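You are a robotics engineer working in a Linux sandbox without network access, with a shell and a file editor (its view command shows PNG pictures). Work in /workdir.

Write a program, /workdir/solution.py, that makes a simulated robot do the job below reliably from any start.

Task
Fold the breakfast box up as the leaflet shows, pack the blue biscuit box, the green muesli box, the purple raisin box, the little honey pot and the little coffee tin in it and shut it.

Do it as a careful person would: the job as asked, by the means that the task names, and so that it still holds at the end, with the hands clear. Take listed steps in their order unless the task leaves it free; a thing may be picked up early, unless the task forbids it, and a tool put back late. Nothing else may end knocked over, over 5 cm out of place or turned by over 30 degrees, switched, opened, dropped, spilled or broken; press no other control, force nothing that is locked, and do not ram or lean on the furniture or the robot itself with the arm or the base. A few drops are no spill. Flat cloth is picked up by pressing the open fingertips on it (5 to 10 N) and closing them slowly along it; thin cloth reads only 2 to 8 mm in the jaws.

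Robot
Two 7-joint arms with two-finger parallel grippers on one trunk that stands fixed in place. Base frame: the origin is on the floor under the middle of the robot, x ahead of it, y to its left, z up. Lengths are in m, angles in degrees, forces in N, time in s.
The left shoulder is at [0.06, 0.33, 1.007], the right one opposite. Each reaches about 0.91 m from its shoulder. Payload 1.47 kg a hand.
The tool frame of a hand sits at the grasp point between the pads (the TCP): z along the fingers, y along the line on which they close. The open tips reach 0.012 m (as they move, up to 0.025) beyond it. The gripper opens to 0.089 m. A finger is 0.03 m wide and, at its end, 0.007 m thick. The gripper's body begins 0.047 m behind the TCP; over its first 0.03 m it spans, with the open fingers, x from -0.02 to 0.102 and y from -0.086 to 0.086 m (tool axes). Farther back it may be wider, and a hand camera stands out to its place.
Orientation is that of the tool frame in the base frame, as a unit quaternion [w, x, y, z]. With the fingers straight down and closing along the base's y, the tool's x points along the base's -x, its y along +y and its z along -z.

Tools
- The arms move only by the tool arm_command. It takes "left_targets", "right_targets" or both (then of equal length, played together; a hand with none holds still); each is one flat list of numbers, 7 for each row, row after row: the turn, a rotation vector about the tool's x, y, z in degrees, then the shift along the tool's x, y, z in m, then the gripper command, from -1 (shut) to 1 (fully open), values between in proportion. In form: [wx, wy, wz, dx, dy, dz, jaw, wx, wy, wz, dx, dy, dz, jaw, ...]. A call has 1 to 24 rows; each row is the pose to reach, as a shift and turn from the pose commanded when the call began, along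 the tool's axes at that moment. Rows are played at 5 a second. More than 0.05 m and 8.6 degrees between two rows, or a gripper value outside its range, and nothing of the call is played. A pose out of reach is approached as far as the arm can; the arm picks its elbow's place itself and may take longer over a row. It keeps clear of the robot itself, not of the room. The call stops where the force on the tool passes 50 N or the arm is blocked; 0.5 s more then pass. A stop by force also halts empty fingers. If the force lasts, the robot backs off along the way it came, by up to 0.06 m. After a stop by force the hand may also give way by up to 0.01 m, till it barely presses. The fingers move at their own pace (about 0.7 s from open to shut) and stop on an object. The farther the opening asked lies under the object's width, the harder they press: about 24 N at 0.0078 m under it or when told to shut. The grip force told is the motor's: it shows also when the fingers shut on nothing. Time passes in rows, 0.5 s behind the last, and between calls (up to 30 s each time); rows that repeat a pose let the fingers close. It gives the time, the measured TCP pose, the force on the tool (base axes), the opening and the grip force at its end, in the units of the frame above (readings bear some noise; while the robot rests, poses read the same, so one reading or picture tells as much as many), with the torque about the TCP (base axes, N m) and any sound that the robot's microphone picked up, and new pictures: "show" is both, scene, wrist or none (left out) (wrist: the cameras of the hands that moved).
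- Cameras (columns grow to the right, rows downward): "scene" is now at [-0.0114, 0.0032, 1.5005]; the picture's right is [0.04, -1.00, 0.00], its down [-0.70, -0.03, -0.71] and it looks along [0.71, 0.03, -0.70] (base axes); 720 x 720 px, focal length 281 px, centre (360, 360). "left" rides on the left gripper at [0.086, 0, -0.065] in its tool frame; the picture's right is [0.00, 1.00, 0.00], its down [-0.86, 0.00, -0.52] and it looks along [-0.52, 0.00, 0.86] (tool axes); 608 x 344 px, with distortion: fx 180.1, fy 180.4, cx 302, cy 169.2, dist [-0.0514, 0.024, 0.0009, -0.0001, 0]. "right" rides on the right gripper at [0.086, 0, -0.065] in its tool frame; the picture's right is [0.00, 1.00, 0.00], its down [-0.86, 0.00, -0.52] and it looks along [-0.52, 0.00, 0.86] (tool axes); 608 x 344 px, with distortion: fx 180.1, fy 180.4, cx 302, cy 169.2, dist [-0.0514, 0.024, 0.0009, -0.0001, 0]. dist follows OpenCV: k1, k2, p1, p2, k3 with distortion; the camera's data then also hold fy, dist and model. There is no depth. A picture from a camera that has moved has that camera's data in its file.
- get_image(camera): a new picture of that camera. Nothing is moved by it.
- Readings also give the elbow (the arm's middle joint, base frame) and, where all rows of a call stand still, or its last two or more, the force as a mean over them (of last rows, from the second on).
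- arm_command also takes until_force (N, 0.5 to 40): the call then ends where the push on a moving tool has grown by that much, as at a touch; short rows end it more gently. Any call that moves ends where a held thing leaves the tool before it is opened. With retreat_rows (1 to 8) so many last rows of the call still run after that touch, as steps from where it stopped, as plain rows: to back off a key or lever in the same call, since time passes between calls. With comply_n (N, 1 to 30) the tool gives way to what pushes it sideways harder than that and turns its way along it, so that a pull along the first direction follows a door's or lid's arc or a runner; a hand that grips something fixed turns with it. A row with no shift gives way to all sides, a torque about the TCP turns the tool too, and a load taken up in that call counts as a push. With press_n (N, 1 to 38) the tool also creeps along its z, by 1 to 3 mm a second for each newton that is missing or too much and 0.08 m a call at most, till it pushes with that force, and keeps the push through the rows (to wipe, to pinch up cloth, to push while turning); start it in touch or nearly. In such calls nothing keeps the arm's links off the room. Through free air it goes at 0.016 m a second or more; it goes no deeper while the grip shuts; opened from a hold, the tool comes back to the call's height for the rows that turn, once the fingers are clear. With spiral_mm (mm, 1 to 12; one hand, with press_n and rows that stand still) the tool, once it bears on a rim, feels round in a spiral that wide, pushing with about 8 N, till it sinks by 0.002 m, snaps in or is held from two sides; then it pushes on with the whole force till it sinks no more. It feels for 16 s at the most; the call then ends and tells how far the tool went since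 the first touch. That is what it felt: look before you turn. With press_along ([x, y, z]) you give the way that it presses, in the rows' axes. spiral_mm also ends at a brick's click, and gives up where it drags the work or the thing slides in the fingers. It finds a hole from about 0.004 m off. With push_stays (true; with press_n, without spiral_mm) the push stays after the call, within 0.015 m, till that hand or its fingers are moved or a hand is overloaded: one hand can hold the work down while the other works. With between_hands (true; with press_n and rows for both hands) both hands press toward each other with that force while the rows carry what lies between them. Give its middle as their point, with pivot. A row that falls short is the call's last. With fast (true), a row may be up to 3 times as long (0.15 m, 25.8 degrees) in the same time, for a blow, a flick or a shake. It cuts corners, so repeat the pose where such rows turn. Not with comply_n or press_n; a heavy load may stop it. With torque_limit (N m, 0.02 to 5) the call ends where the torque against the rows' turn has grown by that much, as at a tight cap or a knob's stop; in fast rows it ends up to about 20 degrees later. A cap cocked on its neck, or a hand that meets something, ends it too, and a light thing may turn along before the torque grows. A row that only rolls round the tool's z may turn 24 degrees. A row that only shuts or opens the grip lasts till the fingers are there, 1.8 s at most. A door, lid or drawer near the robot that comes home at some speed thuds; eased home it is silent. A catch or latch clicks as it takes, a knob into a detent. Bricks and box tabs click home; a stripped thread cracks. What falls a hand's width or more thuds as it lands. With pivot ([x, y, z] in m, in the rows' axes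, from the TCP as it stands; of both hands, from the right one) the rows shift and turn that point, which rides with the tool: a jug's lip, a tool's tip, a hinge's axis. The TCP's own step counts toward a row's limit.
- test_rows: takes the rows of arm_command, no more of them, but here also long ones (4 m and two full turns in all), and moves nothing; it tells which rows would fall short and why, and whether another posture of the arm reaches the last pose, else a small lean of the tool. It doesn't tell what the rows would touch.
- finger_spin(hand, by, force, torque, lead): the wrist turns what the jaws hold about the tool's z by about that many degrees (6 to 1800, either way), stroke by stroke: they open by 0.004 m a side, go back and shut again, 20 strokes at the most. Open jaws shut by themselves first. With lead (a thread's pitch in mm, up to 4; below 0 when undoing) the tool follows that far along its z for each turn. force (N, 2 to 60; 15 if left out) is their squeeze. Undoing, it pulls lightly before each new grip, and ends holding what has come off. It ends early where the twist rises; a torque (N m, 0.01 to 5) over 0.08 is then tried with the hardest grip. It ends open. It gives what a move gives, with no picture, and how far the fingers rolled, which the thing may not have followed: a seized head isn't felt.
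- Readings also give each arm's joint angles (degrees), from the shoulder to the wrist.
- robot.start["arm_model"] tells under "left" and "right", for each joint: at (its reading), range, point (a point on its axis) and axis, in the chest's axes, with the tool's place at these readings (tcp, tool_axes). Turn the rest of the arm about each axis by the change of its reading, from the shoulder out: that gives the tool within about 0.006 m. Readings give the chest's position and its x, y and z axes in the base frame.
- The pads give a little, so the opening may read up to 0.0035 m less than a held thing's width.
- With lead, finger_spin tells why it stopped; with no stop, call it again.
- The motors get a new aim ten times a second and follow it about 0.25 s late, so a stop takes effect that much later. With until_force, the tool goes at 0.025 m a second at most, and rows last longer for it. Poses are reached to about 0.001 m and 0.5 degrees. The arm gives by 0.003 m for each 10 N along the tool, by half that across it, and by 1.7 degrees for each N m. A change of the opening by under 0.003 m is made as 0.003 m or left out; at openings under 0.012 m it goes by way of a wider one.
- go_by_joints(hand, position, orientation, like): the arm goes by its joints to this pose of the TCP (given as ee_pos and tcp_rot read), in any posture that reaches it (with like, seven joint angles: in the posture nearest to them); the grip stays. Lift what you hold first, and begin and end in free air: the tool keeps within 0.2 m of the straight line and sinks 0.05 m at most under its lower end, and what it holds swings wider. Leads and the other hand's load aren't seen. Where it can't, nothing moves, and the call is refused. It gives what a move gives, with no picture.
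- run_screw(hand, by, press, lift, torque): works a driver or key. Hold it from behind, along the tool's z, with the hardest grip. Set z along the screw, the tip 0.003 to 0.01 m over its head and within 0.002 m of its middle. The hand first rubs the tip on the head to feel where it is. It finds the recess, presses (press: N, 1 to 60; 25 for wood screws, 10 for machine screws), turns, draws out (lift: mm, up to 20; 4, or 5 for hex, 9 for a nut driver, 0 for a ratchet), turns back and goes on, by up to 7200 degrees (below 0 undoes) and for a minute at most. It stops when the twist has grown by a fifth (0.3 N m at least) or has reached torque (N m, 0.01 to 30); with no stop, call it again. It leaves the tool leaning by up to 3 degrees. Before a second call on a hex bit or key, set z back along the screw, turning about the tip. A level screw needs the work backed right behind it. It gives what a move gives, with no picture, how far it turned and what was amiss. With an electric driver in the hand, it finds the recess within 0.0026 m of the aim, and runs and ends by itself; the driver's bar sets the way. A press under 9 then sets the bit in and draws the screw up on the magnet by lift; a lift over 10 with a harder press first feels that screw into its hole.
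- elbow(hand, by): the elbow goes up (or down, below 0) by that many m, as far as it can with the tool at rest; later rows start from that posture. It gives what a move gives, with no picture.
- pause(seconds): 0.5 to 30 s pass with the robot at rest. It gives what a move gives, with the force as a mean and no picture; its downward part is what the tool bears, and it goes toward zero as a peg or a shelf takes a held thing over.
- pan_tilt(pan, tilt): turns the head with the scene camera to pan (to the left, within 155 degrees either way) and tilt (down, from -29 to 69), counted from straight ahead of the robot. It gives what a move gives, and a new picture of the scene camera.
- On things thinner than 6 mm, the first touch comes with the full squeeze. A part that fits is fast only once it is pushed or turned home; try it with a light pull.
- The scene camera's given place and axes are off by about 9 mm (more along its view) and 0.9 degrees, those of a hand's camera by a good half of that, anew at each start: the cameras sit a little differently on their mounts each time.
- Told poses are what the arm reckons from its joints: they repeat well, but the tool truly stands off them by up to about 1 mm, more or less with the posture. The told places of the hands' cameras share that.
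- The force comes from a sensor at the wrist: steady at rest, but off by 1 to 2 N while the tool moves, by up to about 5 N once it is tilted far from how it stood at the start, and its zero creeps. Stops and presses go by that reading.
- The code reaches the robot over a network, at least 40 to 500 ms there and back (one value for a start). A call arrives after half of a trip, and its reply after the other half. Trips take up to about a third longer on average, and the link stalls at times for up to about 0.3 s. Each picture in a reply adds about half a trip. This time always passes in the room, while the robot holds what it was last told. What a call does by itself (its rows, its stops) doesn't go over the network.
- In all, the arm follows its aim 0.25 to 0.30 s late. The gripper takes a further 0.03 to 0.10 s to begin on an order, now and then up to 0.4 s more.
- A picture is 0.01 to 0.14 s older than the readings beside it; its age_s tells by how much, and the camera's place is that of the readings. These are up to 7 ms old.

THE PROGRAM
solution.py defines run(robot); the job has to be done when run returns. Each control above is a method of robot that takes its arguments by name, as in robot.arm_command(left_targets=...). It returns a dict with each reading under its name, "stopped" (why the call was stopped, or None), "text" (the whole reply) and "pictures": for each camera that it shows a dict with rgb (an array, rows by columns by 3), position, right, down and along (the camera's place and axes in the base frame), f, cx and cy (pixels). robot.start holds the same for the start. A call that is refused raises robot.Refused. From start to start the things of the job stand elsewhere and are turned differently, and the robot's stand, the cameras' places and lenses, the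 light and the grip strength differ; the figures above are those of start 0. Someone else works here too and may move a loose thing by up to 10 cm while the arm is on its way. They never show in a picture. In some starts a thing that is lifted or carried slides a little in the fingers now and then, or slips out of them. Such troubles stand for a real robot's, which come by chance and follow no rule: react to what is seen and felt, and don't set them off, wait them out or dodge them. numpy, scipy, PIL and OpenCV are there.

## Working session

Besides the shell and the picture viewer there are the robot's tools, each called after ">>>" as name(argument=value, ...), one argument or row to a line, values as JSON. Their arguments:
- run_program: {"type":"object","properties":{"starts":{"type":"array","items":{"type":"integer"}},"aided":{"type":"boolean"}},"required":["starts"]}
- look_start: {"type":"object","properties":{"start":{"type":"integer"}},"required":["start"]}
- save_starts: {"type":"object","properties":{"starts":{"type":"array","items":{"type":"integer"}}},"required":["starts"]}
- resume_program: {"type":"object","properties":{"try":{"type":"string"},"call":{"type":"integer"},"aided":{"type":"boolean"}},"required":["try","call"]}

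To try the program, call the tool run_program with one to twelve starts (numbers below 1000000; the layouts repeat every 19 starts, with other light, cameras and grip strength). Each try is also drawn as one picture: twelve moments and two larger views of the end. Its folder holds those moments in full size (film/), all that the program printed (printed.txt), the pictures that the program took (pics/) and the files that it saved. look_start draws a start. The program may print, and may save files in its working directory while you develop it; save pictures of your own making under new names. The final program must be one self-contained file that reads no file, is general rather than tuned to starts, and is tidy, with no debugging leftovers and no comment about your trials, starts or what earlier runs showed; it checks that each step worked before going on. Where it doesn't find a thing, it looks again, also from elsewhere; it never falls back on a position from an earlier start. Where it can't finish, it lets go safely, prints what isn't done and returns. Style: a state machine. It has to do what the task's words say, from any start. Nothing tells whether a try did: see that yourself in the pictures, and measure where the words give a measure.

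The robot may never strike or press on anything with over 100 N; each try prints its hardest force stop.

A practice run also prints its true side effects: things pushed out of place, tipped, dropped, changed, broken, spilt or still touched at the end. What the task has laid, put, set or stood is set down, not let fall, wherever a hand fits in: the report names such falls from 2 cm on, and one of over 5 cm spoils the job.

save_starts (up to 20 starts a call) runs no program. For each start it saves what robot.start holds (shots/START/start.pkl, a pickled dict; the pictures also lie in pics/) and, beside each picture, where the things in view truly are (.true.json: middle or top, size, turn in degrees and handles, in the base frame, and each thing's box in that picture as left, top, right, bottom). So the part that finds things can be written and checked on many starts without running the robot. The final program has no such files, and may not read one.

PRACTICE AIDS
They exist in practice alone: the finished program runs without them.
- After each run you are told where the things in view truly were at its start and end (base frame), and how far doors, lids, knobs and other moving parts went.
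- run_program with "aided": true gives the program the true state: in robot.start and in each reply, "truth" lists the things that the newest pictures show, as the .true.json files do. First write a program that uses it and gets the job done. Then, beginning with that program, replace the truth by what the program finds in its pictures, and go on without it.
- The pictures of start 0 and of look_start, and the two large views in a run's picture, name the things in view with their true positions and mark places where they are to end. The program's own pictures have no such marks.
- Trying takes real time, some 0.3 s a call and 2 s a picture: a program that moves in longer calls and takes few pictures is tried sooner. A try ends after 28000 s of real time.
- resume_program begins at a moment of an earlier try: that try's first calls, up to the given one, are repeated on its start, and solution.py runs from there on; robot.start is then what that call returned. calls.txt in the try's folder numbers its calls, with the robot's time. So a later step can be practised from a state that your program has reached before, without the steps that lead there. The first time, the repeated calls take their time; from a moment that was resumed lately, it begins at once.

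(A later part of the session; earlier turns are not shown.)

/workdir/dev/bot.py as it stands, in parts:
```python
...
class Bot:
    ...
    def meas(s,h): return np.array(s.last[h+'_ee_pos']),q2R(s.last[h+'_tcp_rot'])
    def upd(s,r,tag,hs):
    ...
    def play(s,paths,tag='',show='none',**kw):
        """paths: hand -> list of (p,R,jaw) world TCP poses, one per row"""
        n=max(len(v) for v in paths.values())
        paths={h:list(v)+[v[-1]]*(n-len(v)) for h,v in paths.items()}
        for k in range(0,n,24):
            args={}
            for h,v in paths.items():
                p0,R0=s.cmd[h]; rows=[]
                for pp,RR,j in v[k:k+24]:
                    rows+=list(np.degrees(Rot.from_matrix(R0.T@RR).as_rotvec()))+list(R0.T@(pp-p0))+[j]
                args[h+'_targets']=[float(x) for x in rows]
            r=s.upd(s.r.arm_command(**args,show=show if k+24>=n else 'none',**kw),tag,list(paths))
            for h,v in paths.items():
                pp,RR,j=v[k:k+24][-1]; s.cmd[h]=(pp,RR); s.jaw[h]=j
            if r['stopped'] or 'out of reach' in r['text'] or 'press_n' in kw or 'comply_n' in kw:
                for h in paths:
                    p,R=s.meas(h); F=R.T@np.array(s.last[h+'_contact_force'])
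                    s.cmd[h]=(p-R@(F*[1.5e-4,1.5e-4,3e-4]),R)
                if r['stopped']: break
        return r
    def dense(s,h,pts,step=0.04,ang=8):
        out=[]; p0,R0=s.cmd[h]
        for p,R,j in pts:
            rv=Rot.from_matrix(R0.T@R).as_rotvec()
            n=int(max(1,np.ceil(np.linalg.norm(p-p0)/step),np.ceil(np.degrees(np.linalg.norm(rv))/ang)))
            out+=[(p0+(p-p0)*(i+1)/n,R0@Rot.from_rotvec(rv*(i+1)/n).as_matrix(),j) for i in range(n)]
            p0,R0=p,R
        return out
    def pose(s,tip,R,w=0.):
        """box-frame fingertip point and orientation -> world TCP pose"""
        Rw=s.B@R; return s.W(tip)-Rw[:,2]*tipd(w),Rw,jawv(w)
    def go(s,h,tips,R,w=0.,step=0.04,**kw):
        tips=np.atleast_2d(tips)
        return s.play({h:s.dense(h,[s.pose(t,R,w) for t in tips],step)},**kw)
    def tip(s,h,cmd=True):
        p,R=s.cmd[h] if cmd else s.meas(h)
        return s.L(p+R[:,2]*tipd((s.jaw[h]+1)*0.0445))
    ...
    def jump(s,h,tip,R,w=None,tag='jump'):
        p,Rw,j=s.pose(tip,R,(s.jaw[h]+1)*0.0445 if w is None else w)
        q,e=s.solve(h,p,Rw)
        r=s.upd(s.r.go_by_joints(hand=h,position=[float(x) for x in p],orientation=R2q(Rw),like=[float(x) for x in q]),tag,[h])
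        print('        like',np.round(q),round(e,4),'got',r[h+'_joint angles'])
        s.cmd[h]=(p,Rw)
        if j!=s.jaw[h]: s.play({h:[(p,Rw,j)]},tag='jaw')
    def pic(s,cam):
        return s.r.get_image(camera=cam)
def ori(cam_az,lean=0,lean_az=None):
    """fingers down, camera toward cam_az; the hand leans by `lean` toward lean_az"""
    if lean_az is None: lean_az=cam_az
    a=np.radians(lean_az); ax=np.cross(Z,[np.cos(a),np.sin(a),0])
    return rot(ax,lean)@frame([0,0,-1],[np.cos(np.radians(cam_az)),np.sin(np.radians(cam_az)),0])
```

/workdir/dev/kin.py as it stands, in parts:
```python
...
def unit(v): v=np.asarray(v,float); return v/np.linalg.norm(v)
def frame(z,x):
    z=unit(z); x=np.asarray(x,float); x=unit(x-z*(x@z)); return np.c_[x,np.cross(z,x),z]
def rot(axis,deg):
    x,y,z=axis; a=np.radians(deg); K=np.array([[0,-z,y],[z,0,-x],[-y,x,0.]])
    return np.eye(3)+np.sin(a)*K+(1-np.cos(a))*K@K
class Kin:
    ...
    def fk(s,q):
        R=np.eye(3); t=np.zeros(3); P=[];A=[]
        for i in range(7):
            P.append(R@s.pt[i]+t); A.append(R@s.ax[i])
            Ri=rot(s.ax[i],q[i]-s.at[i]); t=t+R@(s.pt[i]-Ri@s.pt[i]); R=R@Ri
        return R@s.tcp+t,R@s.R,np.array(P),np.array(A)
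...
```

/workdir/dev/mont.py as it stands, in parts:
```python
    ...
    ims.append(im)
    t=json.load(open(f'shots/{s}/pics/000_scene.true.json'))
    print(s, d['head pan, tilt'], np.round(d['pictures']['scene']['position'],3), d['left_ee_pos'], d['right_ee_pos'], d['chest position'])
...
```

```bash
cd /workdir; cat > solution.py <<'E'
import sys; sys.path.insert(0,'/workdir/dev'); sys.dont_write_bytecode=True
from bot import *
def run(robot):
    sys.stdout=open('/workdir/log.txt','w',buffering=1)
    b=Bot(robot)
    RL=ori(180,20); RR=ori(0)
    b.jump('left',[-0.15,0,0.2],RL,0)
    b.jump('right',[0.2,0,0.2],RR,0)
    b.go('left',[-0.04,0,0.015],RL)
    b.go('left',[-0.04,0,0.001],RL,step=0.005,tag='hold')
    for z in (0.004,0.007):
        b.go('right',[0.172,0,0.0005],RR)
        b.go('right',[0.163,0,0.0005],RR,step=0.002,tag='edge')
        b.go('right',[0.163,0,z],RR,step=0.001,tag='rise')
        b.go('right',[0.172,0,z],RR,step=0.002,tag='release')
    # inner pad of the outer finger
    b.go('right',[0.18,0,0.03],RR,tag='up')
    R2=ori(-90,0)
    R2=ori(90,4,0)
    w=0.089; y=R2[:,1]*np.sign(R2[0,1])
    def g(x,z,**k): b.go('right',np.array([x,0,z])-y*w/2,R2,w=w,**k)
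    g(0.2,0.05); g(0.16,0.02); g(0.16,0.0009,step=0.005)
    g(0.148,0.0009,step=0.002,tag='edge',show='wrist')
    for z in (2,4,6,8,10,12,15,20,25):
        a=np.arcsin(z/50)
        g(0.148-0.05*(1-np.cos(a)),0.0009+z/1000,step=0.001,tag='rise')
    g(0.17,0.026,tag='release')
    b.pic('left');b.pic('right')
E
```

```text
(no output)
```

>>> run_program(
  starts=[9],
  aided=true,
)

```text
start 9: the program ran to its end; ended at 60 s after 31 calls; force stops 0; side effects: brekkie is still touched; picture: runs/006_start9/film.png
truly, at the start (base frame, m): breakfast box middle [0.5, -0.082, 0.741], turned -84.0 degrees; blue biscuit box middle [0.702, 0.236, 0.75], turned 6.0 degrees; breakfast box inside top [0.501, -0.081, 0.743], turned -84.0 degrees; green muesli box middle [0.622, -0.304, 0.75], turned -153.0 degrees; purple raisin box middle [0.582, 0.238, 0.749], turned 155.0 degrees; little honey pot middle [0.535, -0.399, 0.75], turned 70.0 degrees; little coffee tin middle [0.778, 0.092, 0.75], turned -45.0 degrees; breakfast box right front ear middle [0.42, -0.217, 0.741], turned to -0.0 degrees (shut 90.0, open 0.0); breakfast box right side middle [0.512, -0.208, 0.741], turned to 0.0 degrees (shut 90.0, open 0.0); breakfast box front wall middle [0.408, -0.091, 0.741], turned to -0.0 degrees (shut 90.0, open 0.0); breakfast box wall top middle [0.38, -0.094, 0.741], turned to -0.0 degrees (shut 90.0, open 0.0); breakfast box left back ear middle [0.578, 0.053, 0.741], turned to 0.0 degrees (shut 90.0, open 0.0); breakfast box inner wall middle [0.352, -0.096, 0.741], turned to -0.0 degrees (shut 90.0, open 0.0); breakfast box left lid wing middle [0.669, 0.051, 0.741], turned to 0.0 degrees (shut 90.0, open 0.0); breakfast box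 left side middle [0.487, 0.044, 0.741], turned to 0.0 degrees (shut 90.0, open 0.0); breakfast box right back ear middle [0.603, -0.198, 0.741], turned to 0.0 degrees (shut 90.0, open 0.0)
truly, at the end (base frame, m): breakfast box middle [0.502, -0.082, 0.741], turned -84.0 degrees; breakfast box inside top [0.503, -0.082, 0.743], turned -84.0 degrees; green muesli box middle [0.622, -0.304, 0.75], turned -153.0 degrees; purple raisin box middle [0.582, 0.238, 0.749], turned 155.0 degrees; little honey pot middle [0.535, -0.399, 0.75], turned 70.0 degrees; breakfast box right side middle [0.514, -0.208, 0.741], turned to 0.0 degrees (shut 90.0, open 0.0); breakfast box left side middle [0.489, 0.044, 0.742], turned to 0.0 degrees (shut 90.0, open 0.0); breakfast box right back ear middle [0.605, -0.199, 0.742], turned to 0.0 degrees (shut 90.0, open 0.0); breakfast box right front ear middle [0.422, -0.217, 0.742], turned to -0.0 degrees (shut 90.0, open 0.0); breakfast box back wall middle [0.593, -0.073, 0.741], turned to 0.0 degrees (shut 90.0, open 0.0); breakfast box front wall middle [0.41, -0.091, 0.742], turned to 0.0 degrees (shut 90.0, open 0.0); breakfast box left back ear middle [0.58, 0.053, 0.742], turned to 0.0 degrees (shut 90.0, open 0.0); breakfast box left front ear middle [0.397, 0.034, 0.742], turned to 0.0 degrees (shut 90.0, open 0.0); breakfast box wall top middle [0.382, -0.094, 0.742], turned to -0.0 degrees (shut 90.0, open 0.0); breakfast box inner wall middle [0.354, -0.097, 0.742], turned to -0.0 degrees (shut 90.0, open 0.0); breakfast box lid middle [0.679, -0.064, 0.742], turned to -0.0 degrees (shut 90.0, open 0.0)
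truly, parts that move: breakfast box right front ear turns from 90 (shut) to 0 (open) degrees: -0 at the start, -0 to -0 on the way, -0 at the end; breakfast box right side turns from 90 (shut) to 0 (open) degrees: 0 at the start, 0 to 8.9 on the way, 0 at the end; breakfast box front wall turns from 90 (shut) to 0 (open) degrees: -0 at the start, -0 to -0 on the way, 0 at the end; breakfast box wall top turns from 90 (shut) to 0 (open) degrees: -0 at the start, -0 to -0 on the way, -0 at the end; breakfast box left back ear turns from 90 (shut) to 0 (open) degrees: 0 at the start, 0 to 0 on the way, 0 at the end; breakfast box inner wall turns from 90 (shut) to 0 (open) degrees: -0 at the start, -0 to -0 on the way, -0 at the end; breakfast box left lid wing turns from 90 (shut) to 0 (open) degrees: 0 at the start, 0 to 0 on the way, 0 at the end; breakfast box left side turns from 90 (shut) to 0 (open) degrees: 0 at the start, 0 to 0 on the way, 0 at the end
```

```bash
cd /workdir; tail -n +7 log.txt
```

```text
  5            l tip[-40.2  -0.1  14.4] F[-0.3 -0.4 -0.4] w0.0 box[0 0 1],-84,0 |
  6 hold       l tip[-39.    1.4   7.6] F[-3.2 -3.2 11.3] w0.0 box[0 1 1],-84,0 |
  7            r tip[172.2   0.    0.3] F[-0.2 -0.2  0.2] w0.0 box[1 1 1],-84,0 |
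  8 edge       r tip[167.   -0.4   0.6] F[ 6.1 -0.9  0.6] w0.0 box[0 1 1],-84,0 |
  9 rise       r tip[166.7  -0.1   3.6] F[ 6.5  0.7 -0.8] w0.0 box[0 1 1],-84,0 | rS=3.6
 10 release    r tip[171.6  -0.7   4.3] F[ 0.   0.  -0.1] w0.0 box[0 1 1],-84,0 | rS=1.2
 11            r tip[171.7  -0.3   0.6] F[ 0.1 -0.1 -0.1] w0.0 box[0 1 1],-84,0 | rS=1.2
 12 edge       r tip[167.   -0.3   0.5] F[6.6 0.5 0. ] w0.0 box[0 1 1],-84,0 | rS=1.5
 13 rise       r tip[166.2  -0.1   6.2] F[ 4.7  0.  -1.8] w0.0 box[0 1 1],-84,0 | rS=7.8
 14 release    r tip[172.    0.3   6.8] F[-0.  -0.1 -0.3] w0.0 box[0 1 1],-84,0 | rS=0.6
 15 up         r tip[180.   -0.5  30.4] F[ 0.   0.  -0.2] w0.0 box[0 1 1],-84,0 | rS=0.6
 16            r tip[155.9   0.   52.9] F[ 0.1  0.3 -0.1] w88.7 box[0 1 1],-84,0 | rS=0.6
 17            r tip[116.5  -0.2  22.9] F[ 0.   0.1 -0.1] w88.7 box[0 1 1],-84,0 | rS=0.6
 18            r tip[115.3   0.2   3.9] F[ 0.3  0.1 -0.1] w88.7 box[0 1 1],-84,0 | rS=0.6
 19 edge       r tip[107.1  -0.3   3.7] F[ 5.9 -0.9 -0.2] w88.7 box[0 1 1],-84,0 |
 20 rise       r tip[106.6  -0.3   5.7] F[ 4.8  0.7 -0.8] w88.7 box[0 1 1],-84,0 | rS=2.8
 21 rise       r tip[106.8  -0.2   7.5] F[ 4.5 -0.3 -1.2] w88.7 box[0 2 1],-84,0 | rS=4.7
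 22 rise       r tip[106.7  -0.3   8.5] F[ 4.6 -0.5 -1.5] w88.7 box[0 2 1],-84,0 | rS=5.9
 23 rise       r tip[106.2  -0.4  11.4] F[ 4.4  0.9 -1.7] w88.7 box[0 2 1],-84,0 | rS=8.9
 24 rise       r tip[103.    0.4  14.6] F[ 0.2 -0.  -0.3] w88.7 box[0 2 1],-84,0 |
 25 rise       r tip[102.3  -0.4  16.5] F[ 0.1 -0.1 -0.3] w88.7 box[0 2 1],-84,0 |
 26 rise       r tip[101.2  -0.6  18.7] F[ 0.1 -0.  -0.4] w88.7 box[0 2 1],-84,0 |
 27 rise       r tip[99.9 -0.2 24.5] F[ 0.   0.  -0.5] w88.7 box[0 2 1],-84,0 |
 28 rise       r tip[97.3 -0.3 29. ] F[ 0.   0.  -0.3] w88.7 box[0 2 1],-84,0 |
 29 release    r tip[125.1  -0.9  29.4] F[-0.2  0.2 -0.3] w88.7 box[0 2 1],-84,0 |
```

```bash
cd /workdir; cat > solution.py <<'E'
import sys; sys.path.insert(0,'/workdir/dev'); sys.dont_write_bytecode=True
from bot import *
def run(robot):
    sys.stdout=open('/workdir/log.txt','w',buffering=1)
    b=Bot(robot)
    RL=ori(180,20); RR=ori(0)
    b.jump('left',[-0.15,0,0.2],RL,0)
    b.jump('right',[0.2,0,0.2],RR,0)
    b.go('left',[0.0,0,0.015],RL)
    b.go('left',[-0.002,-0.002,-0.004],RL,step=0.005,tag='hold')
    b.go('right',[0.172,0,0.0003],RR)
    L=0.0505
    def arc(a):
        d=np.interp(a,[0,20,45],[0.007,0.007,0.0]); a=np.radians(a)
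        return [0.1015+0.015+(L-d)*np.cos(a),0,0.0003+min(0.033,(L-0.3*d)*np.sin(a))]
    b.go('right',arc(0),RR,step=0.002,tag='edge')
    A=[0,6,12,18,24,32,40,50,60,75,90]
    for a0,a1 in zip(A,A[1:]):
        b.go('right',[arc(a) for a in np.linspace(a0,a1,4)[1:]],RR,tag=f'arc{a1}')
    t=b.tip('right')
    b.go('right',t+[0.04,0,0],RR,step=0.01,tag='release')
    b.upd(robot.pause(seconds=5),'wait',['right'])
    for d in (0.01,0.02,0.03):
        b.go('right',t-[d,0,0.005],RR,step=0.01,tag=f'over{d}')
        b.go('right',t+[0.04,0,-0.005],RR,step=0.01,tag='release')
    b.upd(robot.pause(seconds=20),'wait',['right'])
    b.pic('right');b.pic('left')
E
```

```text
(no output)
```

>>> run_program(
  starts=[9],
  aided=true,
)

```text
start 9: the program ran to its end; ended at 80 s after 29 calls; force stops 0; side effects: brekkie is still touched; picture: runs/007_start9/film.png
truly, at the start (base frame, m): breakfast box middle [0.5, -0.082, 0.741], turned -84.0 degrees; blue biscuit box middle [0.702, 0.236, 0.75], turned 6.0 degrees; breakfast box inside top [0.501, -0.081, 0.743], turned -84.0 degrees; green muesli box middle [0.622, -0.304, 0.75], turned -153.0 degrees; purple raisin box middle [0.582, 0.238, 0.749], turned 155.0 degrees; little honey pot middle [0.535, -0.399, 0.75], turned 70.0 degrees; little coffee tin middle [0.778, 0.092, 0.75], turned -45.0 degrees; breakfast box right front ear middle [0.42, -0.217, 0.741], turned to -0.0 degrees (shut 90.0, open 0.0); breakfast box right side middle [0.512, -0.208, 0.741], turned to 0.0 degrees (shut 90.0, open 0.0); breakfast box front wall middle [0.408, -0.091, 0.741], turned to -0.0 degrees (shut 90.0, open 0.0); breakfast box wall top middle [0.38, -0.094, 0.741], turned to -0.0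 degrees (shut 90.0, open 0.0); breakfast box left back ear middle [0.578, 0.053, 0.741], turned to 0.0 degrees (shut 90.0, open 0.0); breakfast box inner wall middle [0.352, -0.096, 0.741], turned to -0.0 degrees (shut 90.0, open 0.0); breakfast box left lid wing middle [0.669, 0.051, 0.741], turned to 0.0 degrees (shut 90.0, open 0.0); breakfast box left side middle [0.487, 0.044, 0.741], turned to 0.0 degrees (shut 90.0, open 0.0); breakfast box right back ear middle [0.603, -0.198, 0.741], turned to 0.0 degrees (shut 90.0, open 0.0)
truly, at the end (base frame, m): breakfast box middle [0.501, -0.083, 0.741], turned -84.0 degrees; breakfast box inside top [0.503, -0.082, 0.743], turned -84.0 degrees; green muesli box middle [0.622, -0.304, 0.75], turned -153.0 degrees; purple raisin box middle [0.582, 0.238, 0.749], turned 155.0 degrees; little honey pot middle [0.535, -0.399, 0.75], turned 70.0 degrees; little coffee tin middle [0.778, 0.092, 0.75], turned -45.0 degrees; breakfast box right side middle [0.514, -0.209, 0.741], turned to 0.0 degrees (shut 90.0, open 0.0); breakfast box back wall middle [0.592, -0.073, 0.741], turned to 0.0 degrees (shut 90.0, open 0.0); breakfast box front wall middle [0.41, -0.092, 0.741], turned to 0.0 degrees (shut 90.0, open 0.0); breakfast box right back ear middle [0.604, -0.199, 0.742], turned to 0.0 degrees (shut 90.0, open 0.0); breakfast box right front ear middle [0.422, -0.218, 0.742], turned to -0.0 degrees (shut 90.0, open 0.0); breakfast box left side middle [0.488, 0.043, 0.742], turned to 0.0 degrees (shut 90.0, open 0.0); breakfast box wall top middle [0.381, -0.095, 0.742], turned to -0.0 degrees (shut 90.0, open 0.0); breakfast box inner wall middle [0.354, -0.097, 0.742], turned to -0.0 degrees (shut 90.0, open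 0.0); breakfast box left back ear middle [0.579, 0.052, 0.742], turned to 0.0 degrees (shut 90.0, open 0.0); breakfast box left front ear middle [0.396, 0.034, 0.742], turned to -0.0 degrees (shut 90.0, open 0.0)
truly, parts that move: breakfast box right front ear turns from 90 (shut) to 0 (open) degrees: -0 at the start, -0 to -0 on the way, -0 at the end; breakfast box right side turns from 90 (shut) to 0 (open) degrees: 0 at the start, 0 to 9.7 on the way, 0 at the end; breakfast box front wall turns from 90 (shut) to 0 (open) degrees: -0 at the start, -0 to -0 on the way, 0 at the end; breakfast box wall top turns from 90 (shut) to 0 (open) degrees: -0 at the start, -0 to -0 on the way, -0 at the end; breakfast box left back ear turns from 90 (shut) to 0 (open) degrees: 0 at the start, 0 to 0 on the way, 0 at the end; breakfast box inner wall turns from 90 (shut) to 0 (open) degrees: -0 at the start, -0 to -0 on the way, -0 at the end; breakfast box left lid wing turns from 90 (shut) to 0 (open) degrees: 0 at the start, 0 to 0 on the way, 0 at the end; breakfast box left side turns from 90 (shut) to 0 (open) degrees: 0 at the start, 0 to 0 on the way, 0 at the end
```

```bash
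cd /workdir; tail -n +7 log.txt
```

```text
  5            l tip[ 0.4 -0.6 15.1] F[-0.5 -0.3 -0.2] w0.0 box[0 0 1],-84,0 |
  6 hold       l tip[-0.4  0.1  7.5] F[-4.6 -4.1 16.9] w0.0 box[0 0 1],-84,0 |
  7            r tip[172.1  -0.8  -0.1] F[ 0.1  0.1 -0.2] w0.0 box[0 0 1],-84,0 |
  8 edge       r tip[166.6  -0.3   0.9] F[ 9.  -1.6  2.4] w0.0 box[0 0 1],-84,0 |
  9 arc6       r tip[166.4  -0.    4.6] F[ 9.4 -0.1 -0.8] w0.0 box[0 0 1],-84,0 | rS=4.2
 10 arc12      r tip[165.5  -0.2   9.3] F[ 9.2  0.1 -1.2] w0.0 box[0 0 1],-84,0 | rS=9.7
 11 arc18      r tip[157.9  -0.2  15.9] F[ 0.1 -0.  -0.3] w0.0 box[0 0 1],-84,0 |
 12 arc24      r tip[157.4  -0.5  20. ] F[ 0.2 -0.  -0.3] w0.0 box[0 1 1],-84,0 |
 13 arc32      r tip[156.5  -0.2  26.9] F[-0.  -0.1 -0.1] w0.0 box[0 1 1],-84,0 |
 14 arc40      r tip[153.7  -0.1  32.6] F[ 0.2 -0.2 -0.2] w0.0 box[0 1 1],-84,0 |
 15 arc50      r tip[148.7  -0.1  33.9] F[ 0.2  0.1 -0.1] w0.0 box[0 1 1],-84,0 |
 16 arc60      r tip[141.8   0.1  33.3] F[ 0.2 -0.1 -0.2] w0.0 box[0 1 1],-84,0 |
 17 arc75      r tip[129.5  -0.5  34. ] F[ 0.2 -0.  -0.2] w0.0 box[0 1 1],-84,0 |
 18 arc90      r tip[116.7   0.1  33.5] F[ 0.2 -0.1 -0.1] w0.0 box[0 1 1],-84,0 |
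 19 release    r tip[156.5  -0.4  33.6] F[-0.1  0.1 -0.4] w0.0 box[0 1 1],-84,0 |
 20 wait       r tip[156.7  -0.4  33.5] F[-0.  -0.1 -0.3] w0.0 box[0 1 1],-84,0 |
 21 over0.01   r tip[106.7   0.1  28.7] F[ 0.2 -0.1 -0.2] w0.0 box[0 1 1],-84,0 |
 22 release    r tip[156.4  -0.4  28.4] F[-0.1  0.  -0.1] w0.0 box[0 1 1],-84,0 |
 23 over0.02   r tip[96.1 -0.  28.8] F[ 0.4  0.1 -0.1] w0.0 box[0 1 1],-84,0 |
 24 release    r tip[156.4   0.1  28.7] F[-0.1 -0.1 -0.3] w0.0 box[0 1 1],-84,0 |
 25 over0.03   r tip[86.4 -0.3 28.3] F[ 0.3 -0.1 -0.5] w0.0 box[0 1 1],-84,0 |
 26 release    r tip[156.1   0.1  28.4] F[ 0.1 -0.  -0.2] w0.0 box[0 1 1],-84,0 |
 27 wait       r tip[156.1  -0.1  28.5] F[ 0.3 -0.2 -0.3] w0.0 box[1 1 1],-84,0 |
```

```bash
cd /workdir; python3 - <<'E'
s=open('dev/bot.py').read()
s=s.replace("""            if r['stopped'] or 'out of reach'""","""            with open('/workdir/dev/data.pkl','ab') as f: pickle.dump({h:(s.cmd[h],s.meas(h),r[h+'_joint angles'],r[h+'_contact_force'],r[h+'_ft_torque'],bool(r['stopped'] or kw)) for h in paths},f)
            if r['stopped'] or 'out of reach'""")
open('dev/bot.py','w').write(s)
E
cat > solution.py <<'E'
import sys; sys.path.insert(0,'/workdir/dev'); sys.dont_write_bytecode=True
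from bot import *
def run(robot):
    sys.stdout=open('/workdir/log.txt','w',buffering=1)
    b=Bot(robot)
    RL=ori(180,20); RR=ori(0)
    b.jump('left',[-0.15,0,0.2],RL,0)
    b.jump('right',[0.2,0,0.2],RR,0.089)
    b.go('left',[-0.02,0,0.015],RL)
    b.go('left',[-0.022,-0.002,-0.004],RL,step=0.005,tag='hold')
    w=0.089; sp=w+0.007
    def two(A,B):
        """contact edges of the two fingers: (x,z) at +Y and at -Y"""
        a=np.array([A[0],sp/2,A[1]]); c=np.array([B[0],-sp/2,B[1]])
        y=unit(a-c); x=unit(np.cross(y,Z)); R=frame(-np.cross(x,y),x)
        return b.pose((a+c)/2+0.015*x,R,w)
    def g(L,step=0.002,**k): return b.play({'right':b.dense('right',[two(*p) for p in L],step,2)},**k)
    b.play({'right':b.dense('right',[two((0.157,0.01),(0.165,0.01))])})
    g([((0.157,0.0),(0.165,0.0))],tag='down')
    g([((0.146,0.0),(0.152,0.0005))],tag='push')
    g([((0.146,0.006),(0.152,0.0005))],tag='roll')
    g([((0.151,0.006),(0.145,0.0005))],tag='yaw')
    g([((0.151,0.003),(0.145,0.003))],tag='level')
    L=0.0505
    def arc(a):
        d=np.interp(a,[0,20,45],[0.007,0.007,0.0]); a=np.radians(a)
        p=(0.1015+(L-d)*np.cos(a),min(0.030,(L-0.3*d)*np.sin(a))-0.005)
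        return (p,p)
    A=[10,15,20,26,32,40,50,60,75,90]
    for a0,a1 in zip(A,A[1:]):
        g([arc(a) for a in np.linspace(a0,a1,4)[1:]],0.004,tag=f'arc{a1}')
    g([((0.14,0.025),)*2],0.01,tag='release')
    b.upd(robot.pause(seconds=5),'wait',['right'])
    for d in (0.01,0.02,0.03):
        g([((0.1015-d,0.025),)*2],0.01,tag=f'over{d}')
        g([((0.14,0.025),)*2],0.01,tag='release')
    b.upd(robot.pause(seconds=20),'wait',['right'])
    b.pic('right');b.pic('left')
E
```

```text
(no output)
```

>>> run_program(
  starts=[9],
  aided=true,
)

```text
start 9: the program ran to its end; ended at 84 s after 31 calls; force stops 0; side effects: brekkie is still touched; picture: runs/008_start9/film.png
truly, at the start (base frame, m): breakfast box middle [0.5, -0.082, 0.741], turned -84.0 degrees; blue biscuit box middle [0.702, 0.236, 0.75], turned 6.0 degrees; breakfast box inside top [0.501, -0.081, 0.743], turned -84.0 degrees; green muesli box middle [0.622, -0.304, 0.75], turned -153.0 degrees; purple raisin box middle [0.582, 0.238, 0.749], turned 155.0 degrees; little honey pot middle [0.535, -0.399, 0.75], turned 70.0 degrees; little coffee tin middle [0.778, 0.092, 0.75], turned -45.0 degrees; breakfast box right front ear middle [0.42, -0.217, 0.741], turned to -0.0 degrees (shut 90.0, open 0.0); breakfast box right side middle [0.512, -0.208, 0.741], turned to 0.0 degrees (shut 90.0, open 0.0); breakfast box front wall middle [0.408, -0.091, 0.741], turned to -0.0 degrees (shut 90.0, open 0.0); breakfast box wall top middle [0.38, -0.094, 0.741], turned to -0.0 degrees (shut 90.0, open 0.0); breakfast box left back ear middle [0.578, 0.053, 0.741], turned to 0.0 degrees (shut 90.0, open 0.0); breakfast box inner wall middle [0.352, -0.096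, 0.741], turned to -0.0 degrees (shut 90.0, open 0.0); breakfast box left lid wing middle [0.669, 0.051, 0.741], turned to 0.0 degrees (shut 90.0, open 0.0); breakfast box left side middle [0.487, 0.044, 0.741], turned to 0.0 degrees (shut 90.0, open 0.0); breakfast box right back ear middle [0.603, -0.198, 0.741], turned to 0.0 degrees (shut 90.0, open 0.0)
truly, at the end (base frame, m): breakfast box middle [0.502, -0.081, 0.741], turned -84.0 degrees; breakfast box inside top [0.503, -0.081, 0.743], turned -84.0 degrees; green muesli box middle [0.622, -0.304, 0.75], turned -153.0 degrees; purple raisin box middle [0.582, 0.238, 0.749], turned 155.0 degrees; little honey pot middle [0.535, -0.399, 0.75], turned 70.0 degrees; breakfast box right side middle [0.512, -0.19, 0.765], turned to 71.3 degrees (shut 90.0, open 0.0); breakfast box front wall middle [0.41, -0.09, 0.741], turned to 0.0 degrees (shut 90.0, open 0.0); breakfast box back wall middle [0.593, -0.072, 0.741], turned to 0.0 degrees (shut 90.0, open 0.0); breakfast box left side middle [0.489, 0.045, 0.742], turned to 0.1 degrees (shut 90.0, open 0.0); breakfast box right back ear middle [0.603, -0.181, 0.765], turned to -0.8 degrees (shut 90.0, open 0.0); breakfast box right front ear middle [0.42, -0.199, 0.765], turned to -0.8 degrees (shut 90.0, open 0.0); breakfast box wall top middle [0.382, -0.092, 0.742], turned to -0.0 degrees (shut 90.0, open 0.0); breakfast box left back ear middle [0.58, 0.054, 0.742], turned to 0.1 degrees (shut 90.0, open 0.0); breakfast box left front ear middle [0.397, 0.036, 0.742], turned to 0.0 degrees (shut 90.0, open 0.0); breakfast box inner wall middle [0.354, -0.095, 0.742], turned to -0.0 degrees (shut 90.0, open 0.0); breakfast box lid middle [0.679, -0.064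, 0.742], turned to -0.0 degrees (shut 90.0, open 0.0)
truly, parts that move: breakfast box right front ear turns from 90 (shut) to 0 (open) degrees: -0 at the start, -3.7 to -0 on the way, -0.8 at the end; breakfast box right side turns from 90 (shut) to 0 (open) degrees: 0 at the start, 0 to 137 on the way, 71.3 at the end; breakfast box front wall turns from 90 (shut) to 0 (open) degrees: -0 at the start, -0 to -0 on the way, 0 at the end; breakfast box wall top turns from 90 (shut) to 0 (open) degrees: -0 at the start, -0 to -0 on the way, -0 at the end; breakfast box left back ear turns from 90 (shut) to 0 (open) degrees: 0 at the start, 0 to 0.1 on the way, 0.1 at the end; breakfast box inner wall turns from 90 (shut) to 0 (open) degrees: -0 at the start, -0 to -0 on the way, -0 at the end; breakfast box left lid wing turns from 90 (shut) to 0 (open) degrees: 0 at the start, 0 to 0 on the way, 0 at the end; breakfast box left side turns from 90 (shut) to 0 (open) degrees: 0 at the start, 0 to 0.1 on the way, 0.1 at the end
```

```bash
cd /workdir; tail -n +6 log.txt
```

```text
  4            l tip[-20.5   0.2  15.1] F[-0.3  0.  -0.3] w0.0 box[0 0 1],-84,0 |
  5 hold       l tip[-20.3  -0.5   7.4] F[-4.4 -4.2 16.9] w0.0 box[0 0 1],-84,0 |
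  6            r tip[176.1   1.4  10.2] F[-0.2 -0.5  0. ] w88.7 box[0 0 1],-84,0 |
  7 down       r tip[175.7   0.8   0.4] F[ 0.1 -0.3  0.1] w88.7 box[0 0 1],-84,0 |
  8 push       r tip[168.6   0.1   0.2] F[ 5.9  0.1 -0.2] w88.7 box[0 0 1],-84,0 |
  9 roll       r tip[167.9   0.8   2.9] F[ 5.4  1.2 -1.1] w88.7 box[0 0 1],-84,0 | rS=6.6
 10 yaw        r tip[168.4  -1.    3. ] F[8.6 0.2 0. ] w88.7 box[0 0 1],-84,0 | rS=6.2
 11 level      r tip[167.8  -1.7   2.8] F[ 8.   0.1 -1.5] w88.3 box[-1  1  1],-84,0 | rS=8.8
 12 arc15      r tip[164.2  -0.8   6. ] F[ 9.5  0.5 -1.7] w88.7 box[-1  1  1],-84,0 | rS=12.9
 13 arc20      r tip[163.3  -0.6  10.2] F[ 9.1  0.6 -1.6] w88.7 box[-1  1  1],-84,0 | rS=17.9
 14 arc26      r tip[161.4  -0.8  15.4] F[ 6.7 -0.6 -1.5] w88.7 box[-1  1  1],-84,0 | rS=24.5
 15 arc32      r tip[159.6  -0.4  19.7] F[ 5.5 -0.7 -1.5] w88.7 box[-1  1  1],-84,0 | rS=29.7
 16 arc40      r tip[157.   -0.6  23.7] F[ 5.1 -0.3 -1.2] w88.7 box[-1  1  1],-84,0 | rS=35.1
 17 arc50      r tip[155.3  -0.4  25.7] F[10.8 -1.8  3.5] w88.7 box[-1  1  1],-84,0 | rS=38.3
 18 arc60      r tip[146.7   1.3  28.3] F[ 7.8 -0.2  4.2] w89.3 box[-2  1  1],-84,0 | rS=52.4
 19 arc75      r tip[131.5   0.2  26.4] F[ 4.  -0.2  2. ] w88.7 box[-2  1  1],-84,0 | rS=72.0
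 20 arc90      r tip[117.6   0.4  26.3] F[ 2.7 -0.2  1.2] w88.7 box[-2  1  1],-84,0 | rS=88.6
 21 release    r tip[154.8  -0.2  25. ] F[-0.  -0.2 -0.2] w88.7 box[-2  1  1],-84,0 | rS=43.3
 22 wait       r tip[154.8  -0.2  25. ] F[-0.1 -0.1 -0.3] w88.7 box[-1  1  1],-84,0 | rS=43.3
 23 over0.01   r tip[109.   -0.4  24.7] F[5.4 0.3 0. ] w88.7 box[-1  1  1],-84,0 | rS=108.4
 24 release    r tip[155.1  -0.8  25. ] F[-0.1 -0.1 -0.4] w88.7 box[-1  1  1],-84,0 | rS=53.7
 25 over0.02   r tip[98.2 -0.7 24.6] F[ 4.4 -0.4  0.4] w88.7 box[-1  1  1],-84,0 | rS=129.3
 26 release    r tip[155.   -0.6  25. ] F[-0.2 -0.1 -0.1] w88.7 box[-1  1  1],-84,0 | rS=65.3
 27 over0.03   r tip[91.9 -0.6 25.2] F[ 9.5 -1.2  2.5] w88.7 box[-2  1  1],-84,0 | rbE=-3.6 rfE=-3.7 rS=137.0
 28 release    r tip[154.8  -0.6  24.8] F[ 0.   0.2 -0.2] w88.7 box[-1  1  1],-84,0 | rbE=-0.8 rfE=-0.8 rS=71.3
 29 wait       r tip[154.6  -0.5  24.6] F[ 0.2 -0.1 -0.3] w88.7 box[-1  2  1],-84,0 | rbE=-0.8 rfE=-0.8 rS=71.3
```

```bash
cd /workdir; tail -12 runs/008_start9/calls.txt; cat > solution.py <<'E'
import sys; sys.path.insert(0,'/workdir/dev'); sys.dont_write_bytecode=True
from bot import *
def run(robot):
    sys.stdout=open('/workdir/log.txt','w',buffering=1)
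    b=Bot(robot)
    w=0.089; sp=w+0.007
    def two(A,B):
        a=np.array([A[0],sp/2,A[1]]); c=np.array([B[0],-sp/2,B[1]])
        y=unit(a-c); x=unit(np.cross(y,Z)); R=frame(-np.cross(x,y),x)
        return b.pose((a+c)/2+0.015*x,R,w)
    def g(L,step=0.002,**k): return b.play({'right':b.dense('right',[two(*p) for p in L],step,2)},**k)
    for i in range(3):
        g([((0.075,0.025),)*2],0.01,tag=f'over')
        g([((0.14,0.025),)*2],0.01,tag='release')
    g([((0.075,0.025),)*2],0.01,tag=f'over')
    b.upd(robot.pause(seconds=30),'wait',['right'])
    g([((0.14,0.025),)*2],0.01,tag='release')
    g([((0.075,0.025),)*2],0.01,tag=f'over')
    for z in (0.02,0.015,0.010): g([((0.075,z),)*2],0.01,tag=f'down')
    g([((0.075,0.025),)*2],0.01,tag=f'over')
    for x in (0.085,0.092,0.098,0.103,0.108,0.115): g([((x,0.025),)*2],0.01,tag='back')
    g([((0.14,0.025),)*2],0.01,tag='release')
    b.pic('left')
E
```

```text
20 41.6 s arm_command
21 43.5 s arm_command
22 49.3 s pause
23 51.1 s arm_command
24 53.0 s arm_command
25 55.0 s arm_command
26 57.1 s arm_command
27 59.4 s arm_command
28 61.8 s arm_command
29 82.6 s pause
30 82.9 s get_image
31 83.4 s get_image
```

>>> resume_program(
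  try="008_start9",
  call=29,
  aided=true,
)

```text
start 9: the program ran to its end; ended at 147 s after 22 calls; force stops 0; side effects: brekkie is still touched; picture: runs/009_start9/film.png
truly, at the start (base frame, m): breakfast box middle [0.5, -0.082, 0.741], turned -84.0 degrees; blue biscuit box middle [0.702, 0.236, 0.75], turned 6.0 degrees; breakfast box inside top [0.501, -0.081, 0.743], turned -84.0 degrees; green muesli box middle [0.622, -0.304, 0.75], turned -153.0 degrees; purple raisin box middle [0.582, 0.238, 0.749], turned 155.0 degrees; little honey pot middle [0.535, -0.399, 0.75], turned 70.0 degrees; little coffee tin middle [0.778, 0.092, 0.75], turned -45.0 degrees; breakfast box right front ear middle [0.42, -0.217, 0.741], turned to -0.0 degrees (shut 90.0, open 0.0); breakfast box right side middle [0.512, -0.208, 0.741], turned to 0.0 degrees (shut 90.0, open 0.0); breakfast box front wall middle [0.408, -0.091, 0.741], turned to -0.0 degrees (shut 90.0, open 0.0); breakfast box wall top middle [0.38, -0.094, 0.741], turned to -0.0 degrees (shut 90.0, open 0.0); breakfast box left back ear middle [0.578, 0.053, 0.741], turned to 0.0 degrees (shut 90.0, open 0.0); breakfast box inner wall middle [0.352, -0.096, 0.741], turned to -0.0 degrees (shut 90.0, open 0.0); breakfast box left lid wing middle [0.669, 0.051, 0.741], turned to 0.0 degrees (shut 90.0, open 0.0); breakfast box left side middle [0.487, 0.044, 0.741], turned to 0.0 degrees (shut 90.0, open 0.0); breakfast box right back ear middle [0.603, -0.198, 0.741], turned to 0.0 degrees (shut 90.0, open 0.0)
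truly, at the end (base frame, m): breakfast box middle [0.502, -0.081, 0.741], turned -84.0 degrees; breakfast box inside top [0.504, -0.08, 0.743], turned -84.0 degrees; green muesli box middle [0.622, -0.304, 0.75], turned -153.0 degrees; purple raisin box middle [0.582, 0.238, 0.749], turned 155.0 degrees; little honey pot middle [0.535, -0.399, 0.75], turned 70.0 degrees; breakfast box right side middle [0.512, -0.184, 0.767], turned to 84.2 degrees (shut 90.0, open 0.0); breakfast box front wall middle [0.411, -0.09, 0.742], turned to 0.0 degrees (shut 90.0, open 0.0); breakfast box back wall middle [0.593, -0.071, 0.741], turned to 0.1 degrees (shut 90.0, open 0.0); breakfast box right back ear middle [0.603, -0.18, 0.766], turned to -10.1 degrees (shut 90.0, open 0.0); breakfast box left side middle [0.489, 0.046, 0.742], turned to 0.1 degrees (shut 90.0, open 0.0); breakfast box right front ear middle [0.421, -0.198, 0.766], turned to -10.0 degrees (shut 90.0, open 0.0); breakfast box wall top middle [0.382, -0.092, 0.742], turned to -0.0 degrees (shut 90.0, open 0.0); breakfast box left back ear middle [0.58, 0.054, 0.742], turned to 0.1 degrees (shut 90.0, open 0.0); breakfast box left front ear middle [0.397, 0.036, 0.742], turned to -0.0 degrees (shut 90.0, open 0.0); breakfast box inner wall middle [0.355, -0.095, 0.742], turned to -0.0 degrees (shut 90.0, open 0.0); breakfast box lid middle [0.679, -0.063, 0.742], turned to -0.0 degrees (shut 90.0, open 0.0)
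truly, parts that move: breakfast box right front ear turns from 90 (shut) to 0 (open) degrees: -0 at the start, -24.5 to -0 on the way, -10 at the end; breakfast box right side turns from 90 (shut) to 0 (open) degrees: 0 at the start, 0 to 145.9 on the way, 84.2 at the end; breakfast box front wall turns from 90 (shut) to 0 (open) degrees: -0 at the start, -0 to -0 on the way, 0 at the end; breakfast box wall top turns from 90 (shut) to 0 (open) degrees: -0 at the start, -0 to -0 on the way, -0 at the end; breakfast box left back ear turns from 90 (shut) to 0 (open) degrees: 0 at the start, 0 to 0.1 on the way, 0.1 at the end; breakfast box inner wall turns from 90 (shut) to 0 (open) degrees: -0 at the start, -0 to -0 on the way, -0 at the end; breakfast box left lid wing turns from 90 (shut) to 0 (open) degrees: 0 at the start, 0 to 0 on the way, 0 at the end; breakfast box left side turns from 90 (shut) to 0 (open) degrees: 0 at the start, 0 to 0.1 on the way, 0.1 at the end
```

```bash
cd /workdir; cat log.txt
```

```text
  1 over       r tip[94.1 -0.4 25. ] F[ 7.2 -0.6  1.7] w88.7 box[0 0 1],-84,0 | rbE=-2.3 rfE=-2.3 rS=135.9
  2 release    r tip[154.7  -0.6  24.9] F[-0.1  0.  -0.2] w88.7 box[0 0 1],-84,0 | rbE=-1.1 rfE=-1.1 rS=74.0
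  3 over       r tip[93.9 -0.3 25.1] F[ 6.5 -1.2  1.7] w88.7 box[0 0 1],-84,0 | rbE=-2.3 rfE=-2.3 rS=135.8
  4 release    r tip[155.2  -0.4  24.6] F[ 0.1 -0.  -0.1] w88.7 box[0 0 1],-84,0 | rbE=-1.2 rfE=-1.1 rS=75.8
  5 over       r tip[93.9  0.6 25.2] F[ 6.8 -0.4  1.6] w88.7 box[0 0 1],-84,0 | rbE=-2.5 rfE=-2.5 rS=136.0
  6 release    r tip[155.6  -0.5  24.7] F[ 0.1 -0.1 -0.3] w88.7 box[0 0 1],-84,0 | rbE=-1.1 rfE=-1.1 rS=77.1
  7 over       r tip[93.4 -0.  25.4] F[ 6.8 -0.4  1.6] w88.7 box[0 0 1],-84,0 | rbE=-2.3 rfE=-2.3 rS=135.8
  8 wait       r tip[92.3  0.1 25.7] F[5.7 0.1 1.5] w88.7 box[-1  0  1],-84,0 | rbE=-3.8 rfE=-3.8 rS=136.4
  9 release    r tip[154.8  -0.3  24.8] F[ 0.1 -0.  -0.2] w88.7 box[-1  0  1],-84,0 | rbE=-1.1 rfE=-1.1 rS=80.6
 10 over       r tip[93.5 -0.  25.5] F[ 6.7 -0.5  1.4] w88.7 box[-1  0  1],-84,0 | rbE=-2.5 rfE=-2.5 rS=135.9
 11 down       r tip[91.6  0.8 24.5] F[ 5.3 -2.3  7.1] w89.3 box[-1  0  1],-84,0 | rbE=-7.5 rfE=-7.5 rS=138.8
 12 down       r tip[90.5  1.6 22.3] F[ 4.6 -3.2 12.4] w89.3 box[-1  0  1],-84,0 | rbE=-16.0 rfE=-16.0 rS=142.5
 13 down       r tip[89.3  2.1 20.2] F[ 3.8 -3.8 17.5] w89.6 box[-1  0  1],-84,0 | rbE=-24.5 rfE=-24.5 rS=145.9
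 14 over       r tip[90.9  0.  24.9] F[ 2.9 -0.2  0.5] w88.7 box[-1  0  1],-84,0 | rbE=-14.0 rfE=-14.0 rS=139.3
 15 back       r tip[101.1   0.2  25.9] F[1.  0.1 1.3] w88.7 box[-1  0  1],-84,0 | rbE=-10.1 rfE=-10.0 rS=124.6
 16 back       r tip[107.4  -0.3  25.2] F[ 1.7 -0.2  0.8] w88.7 box[-1  0  1],-84,0 | rbE=-10.1 rfE=-10.0 rS=112.9
 17 back       r tip[113.    0.4  25.3] F[0.7 0.2 0.4] w88.7 box[-1  0  1],-84,0 | rbE=-10.1 rfE=-10.0 rS=101.4
 18 back       r tip[117.7  -0.4  25. ] F[ 0.2  0.1 -0.4] w88.7 box[-1  0  1],-84,0 | rbE=-10.1 rfE=-10.0 rS=89.8
 19 back       r tip[123.1  -0.2  25.4] F[ 0.2  0.1 -0.3] w88.7 box[0 0 1],-84,0 | rbE=-10.1 rfE=-10.0 rS=84.3
 20 back       r tip[130.    0.2  24.7] F[ 0.1  0.1 -0.1] w88.7 box[0 0 1],-84,0 | rbE=-10.1 rfE=-10.0 rS=84.2
 21 release    r tip[155.2  -0.3  24.9] F[ 0.   0.2 -0.3] w88.7 box[0 0 1],-84,0 | rbE=-10.1 rfE=-10.0 rS=84.2
```

```bash
cd /workdir; cat > dev/fitc.py <<'E'
import sys; sys.path.insert(0,'dev')
from kin import *; import pickle
from scipy.optimize import nnls
np.set_printoptions(suppress=True,precision=3,linewidth=200)
st=pickle.load(open('shots/9/start.pkl','rb')); K={h:Kin(st,h) for h in ('left','right')}
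D=[]
with open('dev/data.pkl','rb') as f:
    while True:
        try: D+=list(pickle.load(f).items())
        except EOFError: break
A=[];Y=[]
for h,(c,m,q,F,T,stop) in D[:int(sys.argv[1]) if len(sys.argv)>1 else None]:
    if stop or np.linalg.norm(F)<2: continue
    p,R,P,Ax=K[h].fk(np.array(q)); J=np.vstack([np.cross(Ax,p-P).T,Ax.T])
    tau=J.T@np.r_[F,T]
    e=np.r_[m[0]-c[0],Rot.from_matrix(m[1]@c[1].T).as_rotvec()]
    w=np.array([1,1,1,.2,.2,.2])*1000
    A.append((J*tau)*w[:,None]); Y.append(e*w)
x,r=nnls(np.vstack(A),np.concatenate(Y)); print('compliance rad/Nm',x*1000,'e-3', 'rms',r/np.sqrt(6*len(A)),len(A))
for a,y in list(zip(A,Y))[:14]: print(y,a@x)
E
python3 dev/fitc.py 27
cat > dev/cam.py <<'E'
import numpy as np, cv2, json
def load(path):
    c=json.load(open(path+'.json')); c={k:(np.array(v) if isinstance(v,list) else v) for k,v in c.items()}
    c['rgb']=cv2.imread(path+'.png')[:,:,::-1].copy(); return c
def project(c,P):
    d=np.asarray(P,float)-c['position']; z=d@c['along']; x=d@c['right']/z; y=d@c['down']/z
    if 'dist' in c:
        k1,k2,p1,p2,k3=c['dist']; r=x*x+y*y; g=1+r*(k1+r*(k2+r*k3))
        x,y=x*g+2*p1*x*y+p2*(r+2*x*x),y*g+p1*(r+2*y*y)+2*p2*x*y
    return np.stack([c['cx']+c['f']*x,c['cy']+c.get('fy',c['f'])*y],-1)
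def ortho(c,O,B,xr,yr,z,res):
    X,Y=np.meshgrid(np.arange(xr[0],xr[1],res),np.arange(yr[1],yr[0],-res))
    P=O+np.stack([X,Y,np.full_like(X,z)],-1)@B.T
    uv=project(c,P).astype(np.float32)
    return cv2.remap(c['rgb'],uv[...,0],uv[...,1],cv2.INTER_CUBIC)
E
cat > dev/t2.py <<'E'
import sys; sys.path.insert(0,'dev')
from kin import *; from cam import *
# table outline per start, from above
ims=[]
for s in range(19):
    c=load(f'shots/{s}/pics/000_scene')
    im=ortho(c,np.array([0,0,0.74]),rot([0,0,1],-90),(-0.8,0.8),(0.2,1.25),0,0.004)
    for x in (0.4,0.6,0.8,1.0): cv2.line(im,(0,int((1.25-x)/0.004)),(400,int((1.25-x)/0.004)),(255,255,0),1)
    for y in (-0.4,0,0.4): cv2.line(im,(int((0.8+y)/0.004),0),(int((0.8+y)/0.004),300),(255,255,0),1)
    cv2.putText(im,str(s),(5,20),0,0.7,(255,0,0),2); ims.append(im)
ims.append(ims[0]*0)
cv2.imwrite('v/a.png',np.vstack([np.hstack(ims[i*4:i*4+4]) for i in range(5)])[:,:,::-1])
E
python3 dev/t2.py
```

```text
compliance rad/Nm [ 0.     2.164  2.222  0.     1.752  4.286 23.286] e-3 rms 0.6111368575598994 18
[ 1.56  -1.556 11.41   0.106 -0.588  0.134] [ 2.965 -3.19   9.816 -1.771 -3.247 -0.132]
[-0.332 -4.636  0.041 -1.056  0.007 -2.846] [ 0.634 -3.935 -0.165 -0.602 -0.067 -2.668]
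[ 0.311 -3.91  -0.239 -0.32   0.044 -2.554] [ 0.648 -3.588 -0.279 -0.429 -0.098 -2.543]
[ 0.486 -5.295 -0.139 -1.114  0.37   0.559] [ 0.787 -4.749 -0.198 -0.857 -0.083  0.369]
[-0.305 -4.824  0.091 -1.107 -1.155  0.025] [ 0.361 -4.555 -0.815 -0.865  0.223  0.395]
[-0.17  -5.651 -1.436 -0.862  0.238 -1.427] [ 0.457 -5.765 -1.01  -1.026  0.311 -1.183]
[ 0.05  -5.885 -1.263 -1.129 -0.059 -1.427] [ 0.5   -5.499 -0.918 -0.959  0.263 -1.26 ]
[-0.322 -4.253 -0.947 -0.862  0.238 -1.13 ] [-0.055 -4.049 -1.107 -0.759  0.547 -1.07 ]
[-0.031 -3.316 -1.391 -0.862  0.238 -1.13 ] [-0.236 -3.326 -1.14  -0.656  0.617 -0.876]
[-0.309 -2.931 -1.209 -0.862  0.238 -1.13 ] [-0.054 -3.063 -0.892 -0.577  0.452 -0.81 ]
[ 0.229 -6.255  0.791 -0.862  0.238 -1.427] [ 1.222 -5.932  0.659 -0.807 -0.185 -1.174]
[ 1.783 -4.727  3.191 -0.238 -0.862 -1.13 ] [ 1.961 -4.228  1.706 -0.356 -0.954 -1.348]
[ 0.356 -1.939  1.491  0.03  -0.565 -1.13 ] [ 0.963 -2.116  0.765 -0.185 -0.409 -0.686]
[ 0.522 -1.038  1.391  0.03  -0.565 -1.13 ] [ 0.604 -1.46   0.406 -0.146 -0.202 -0.581]
```

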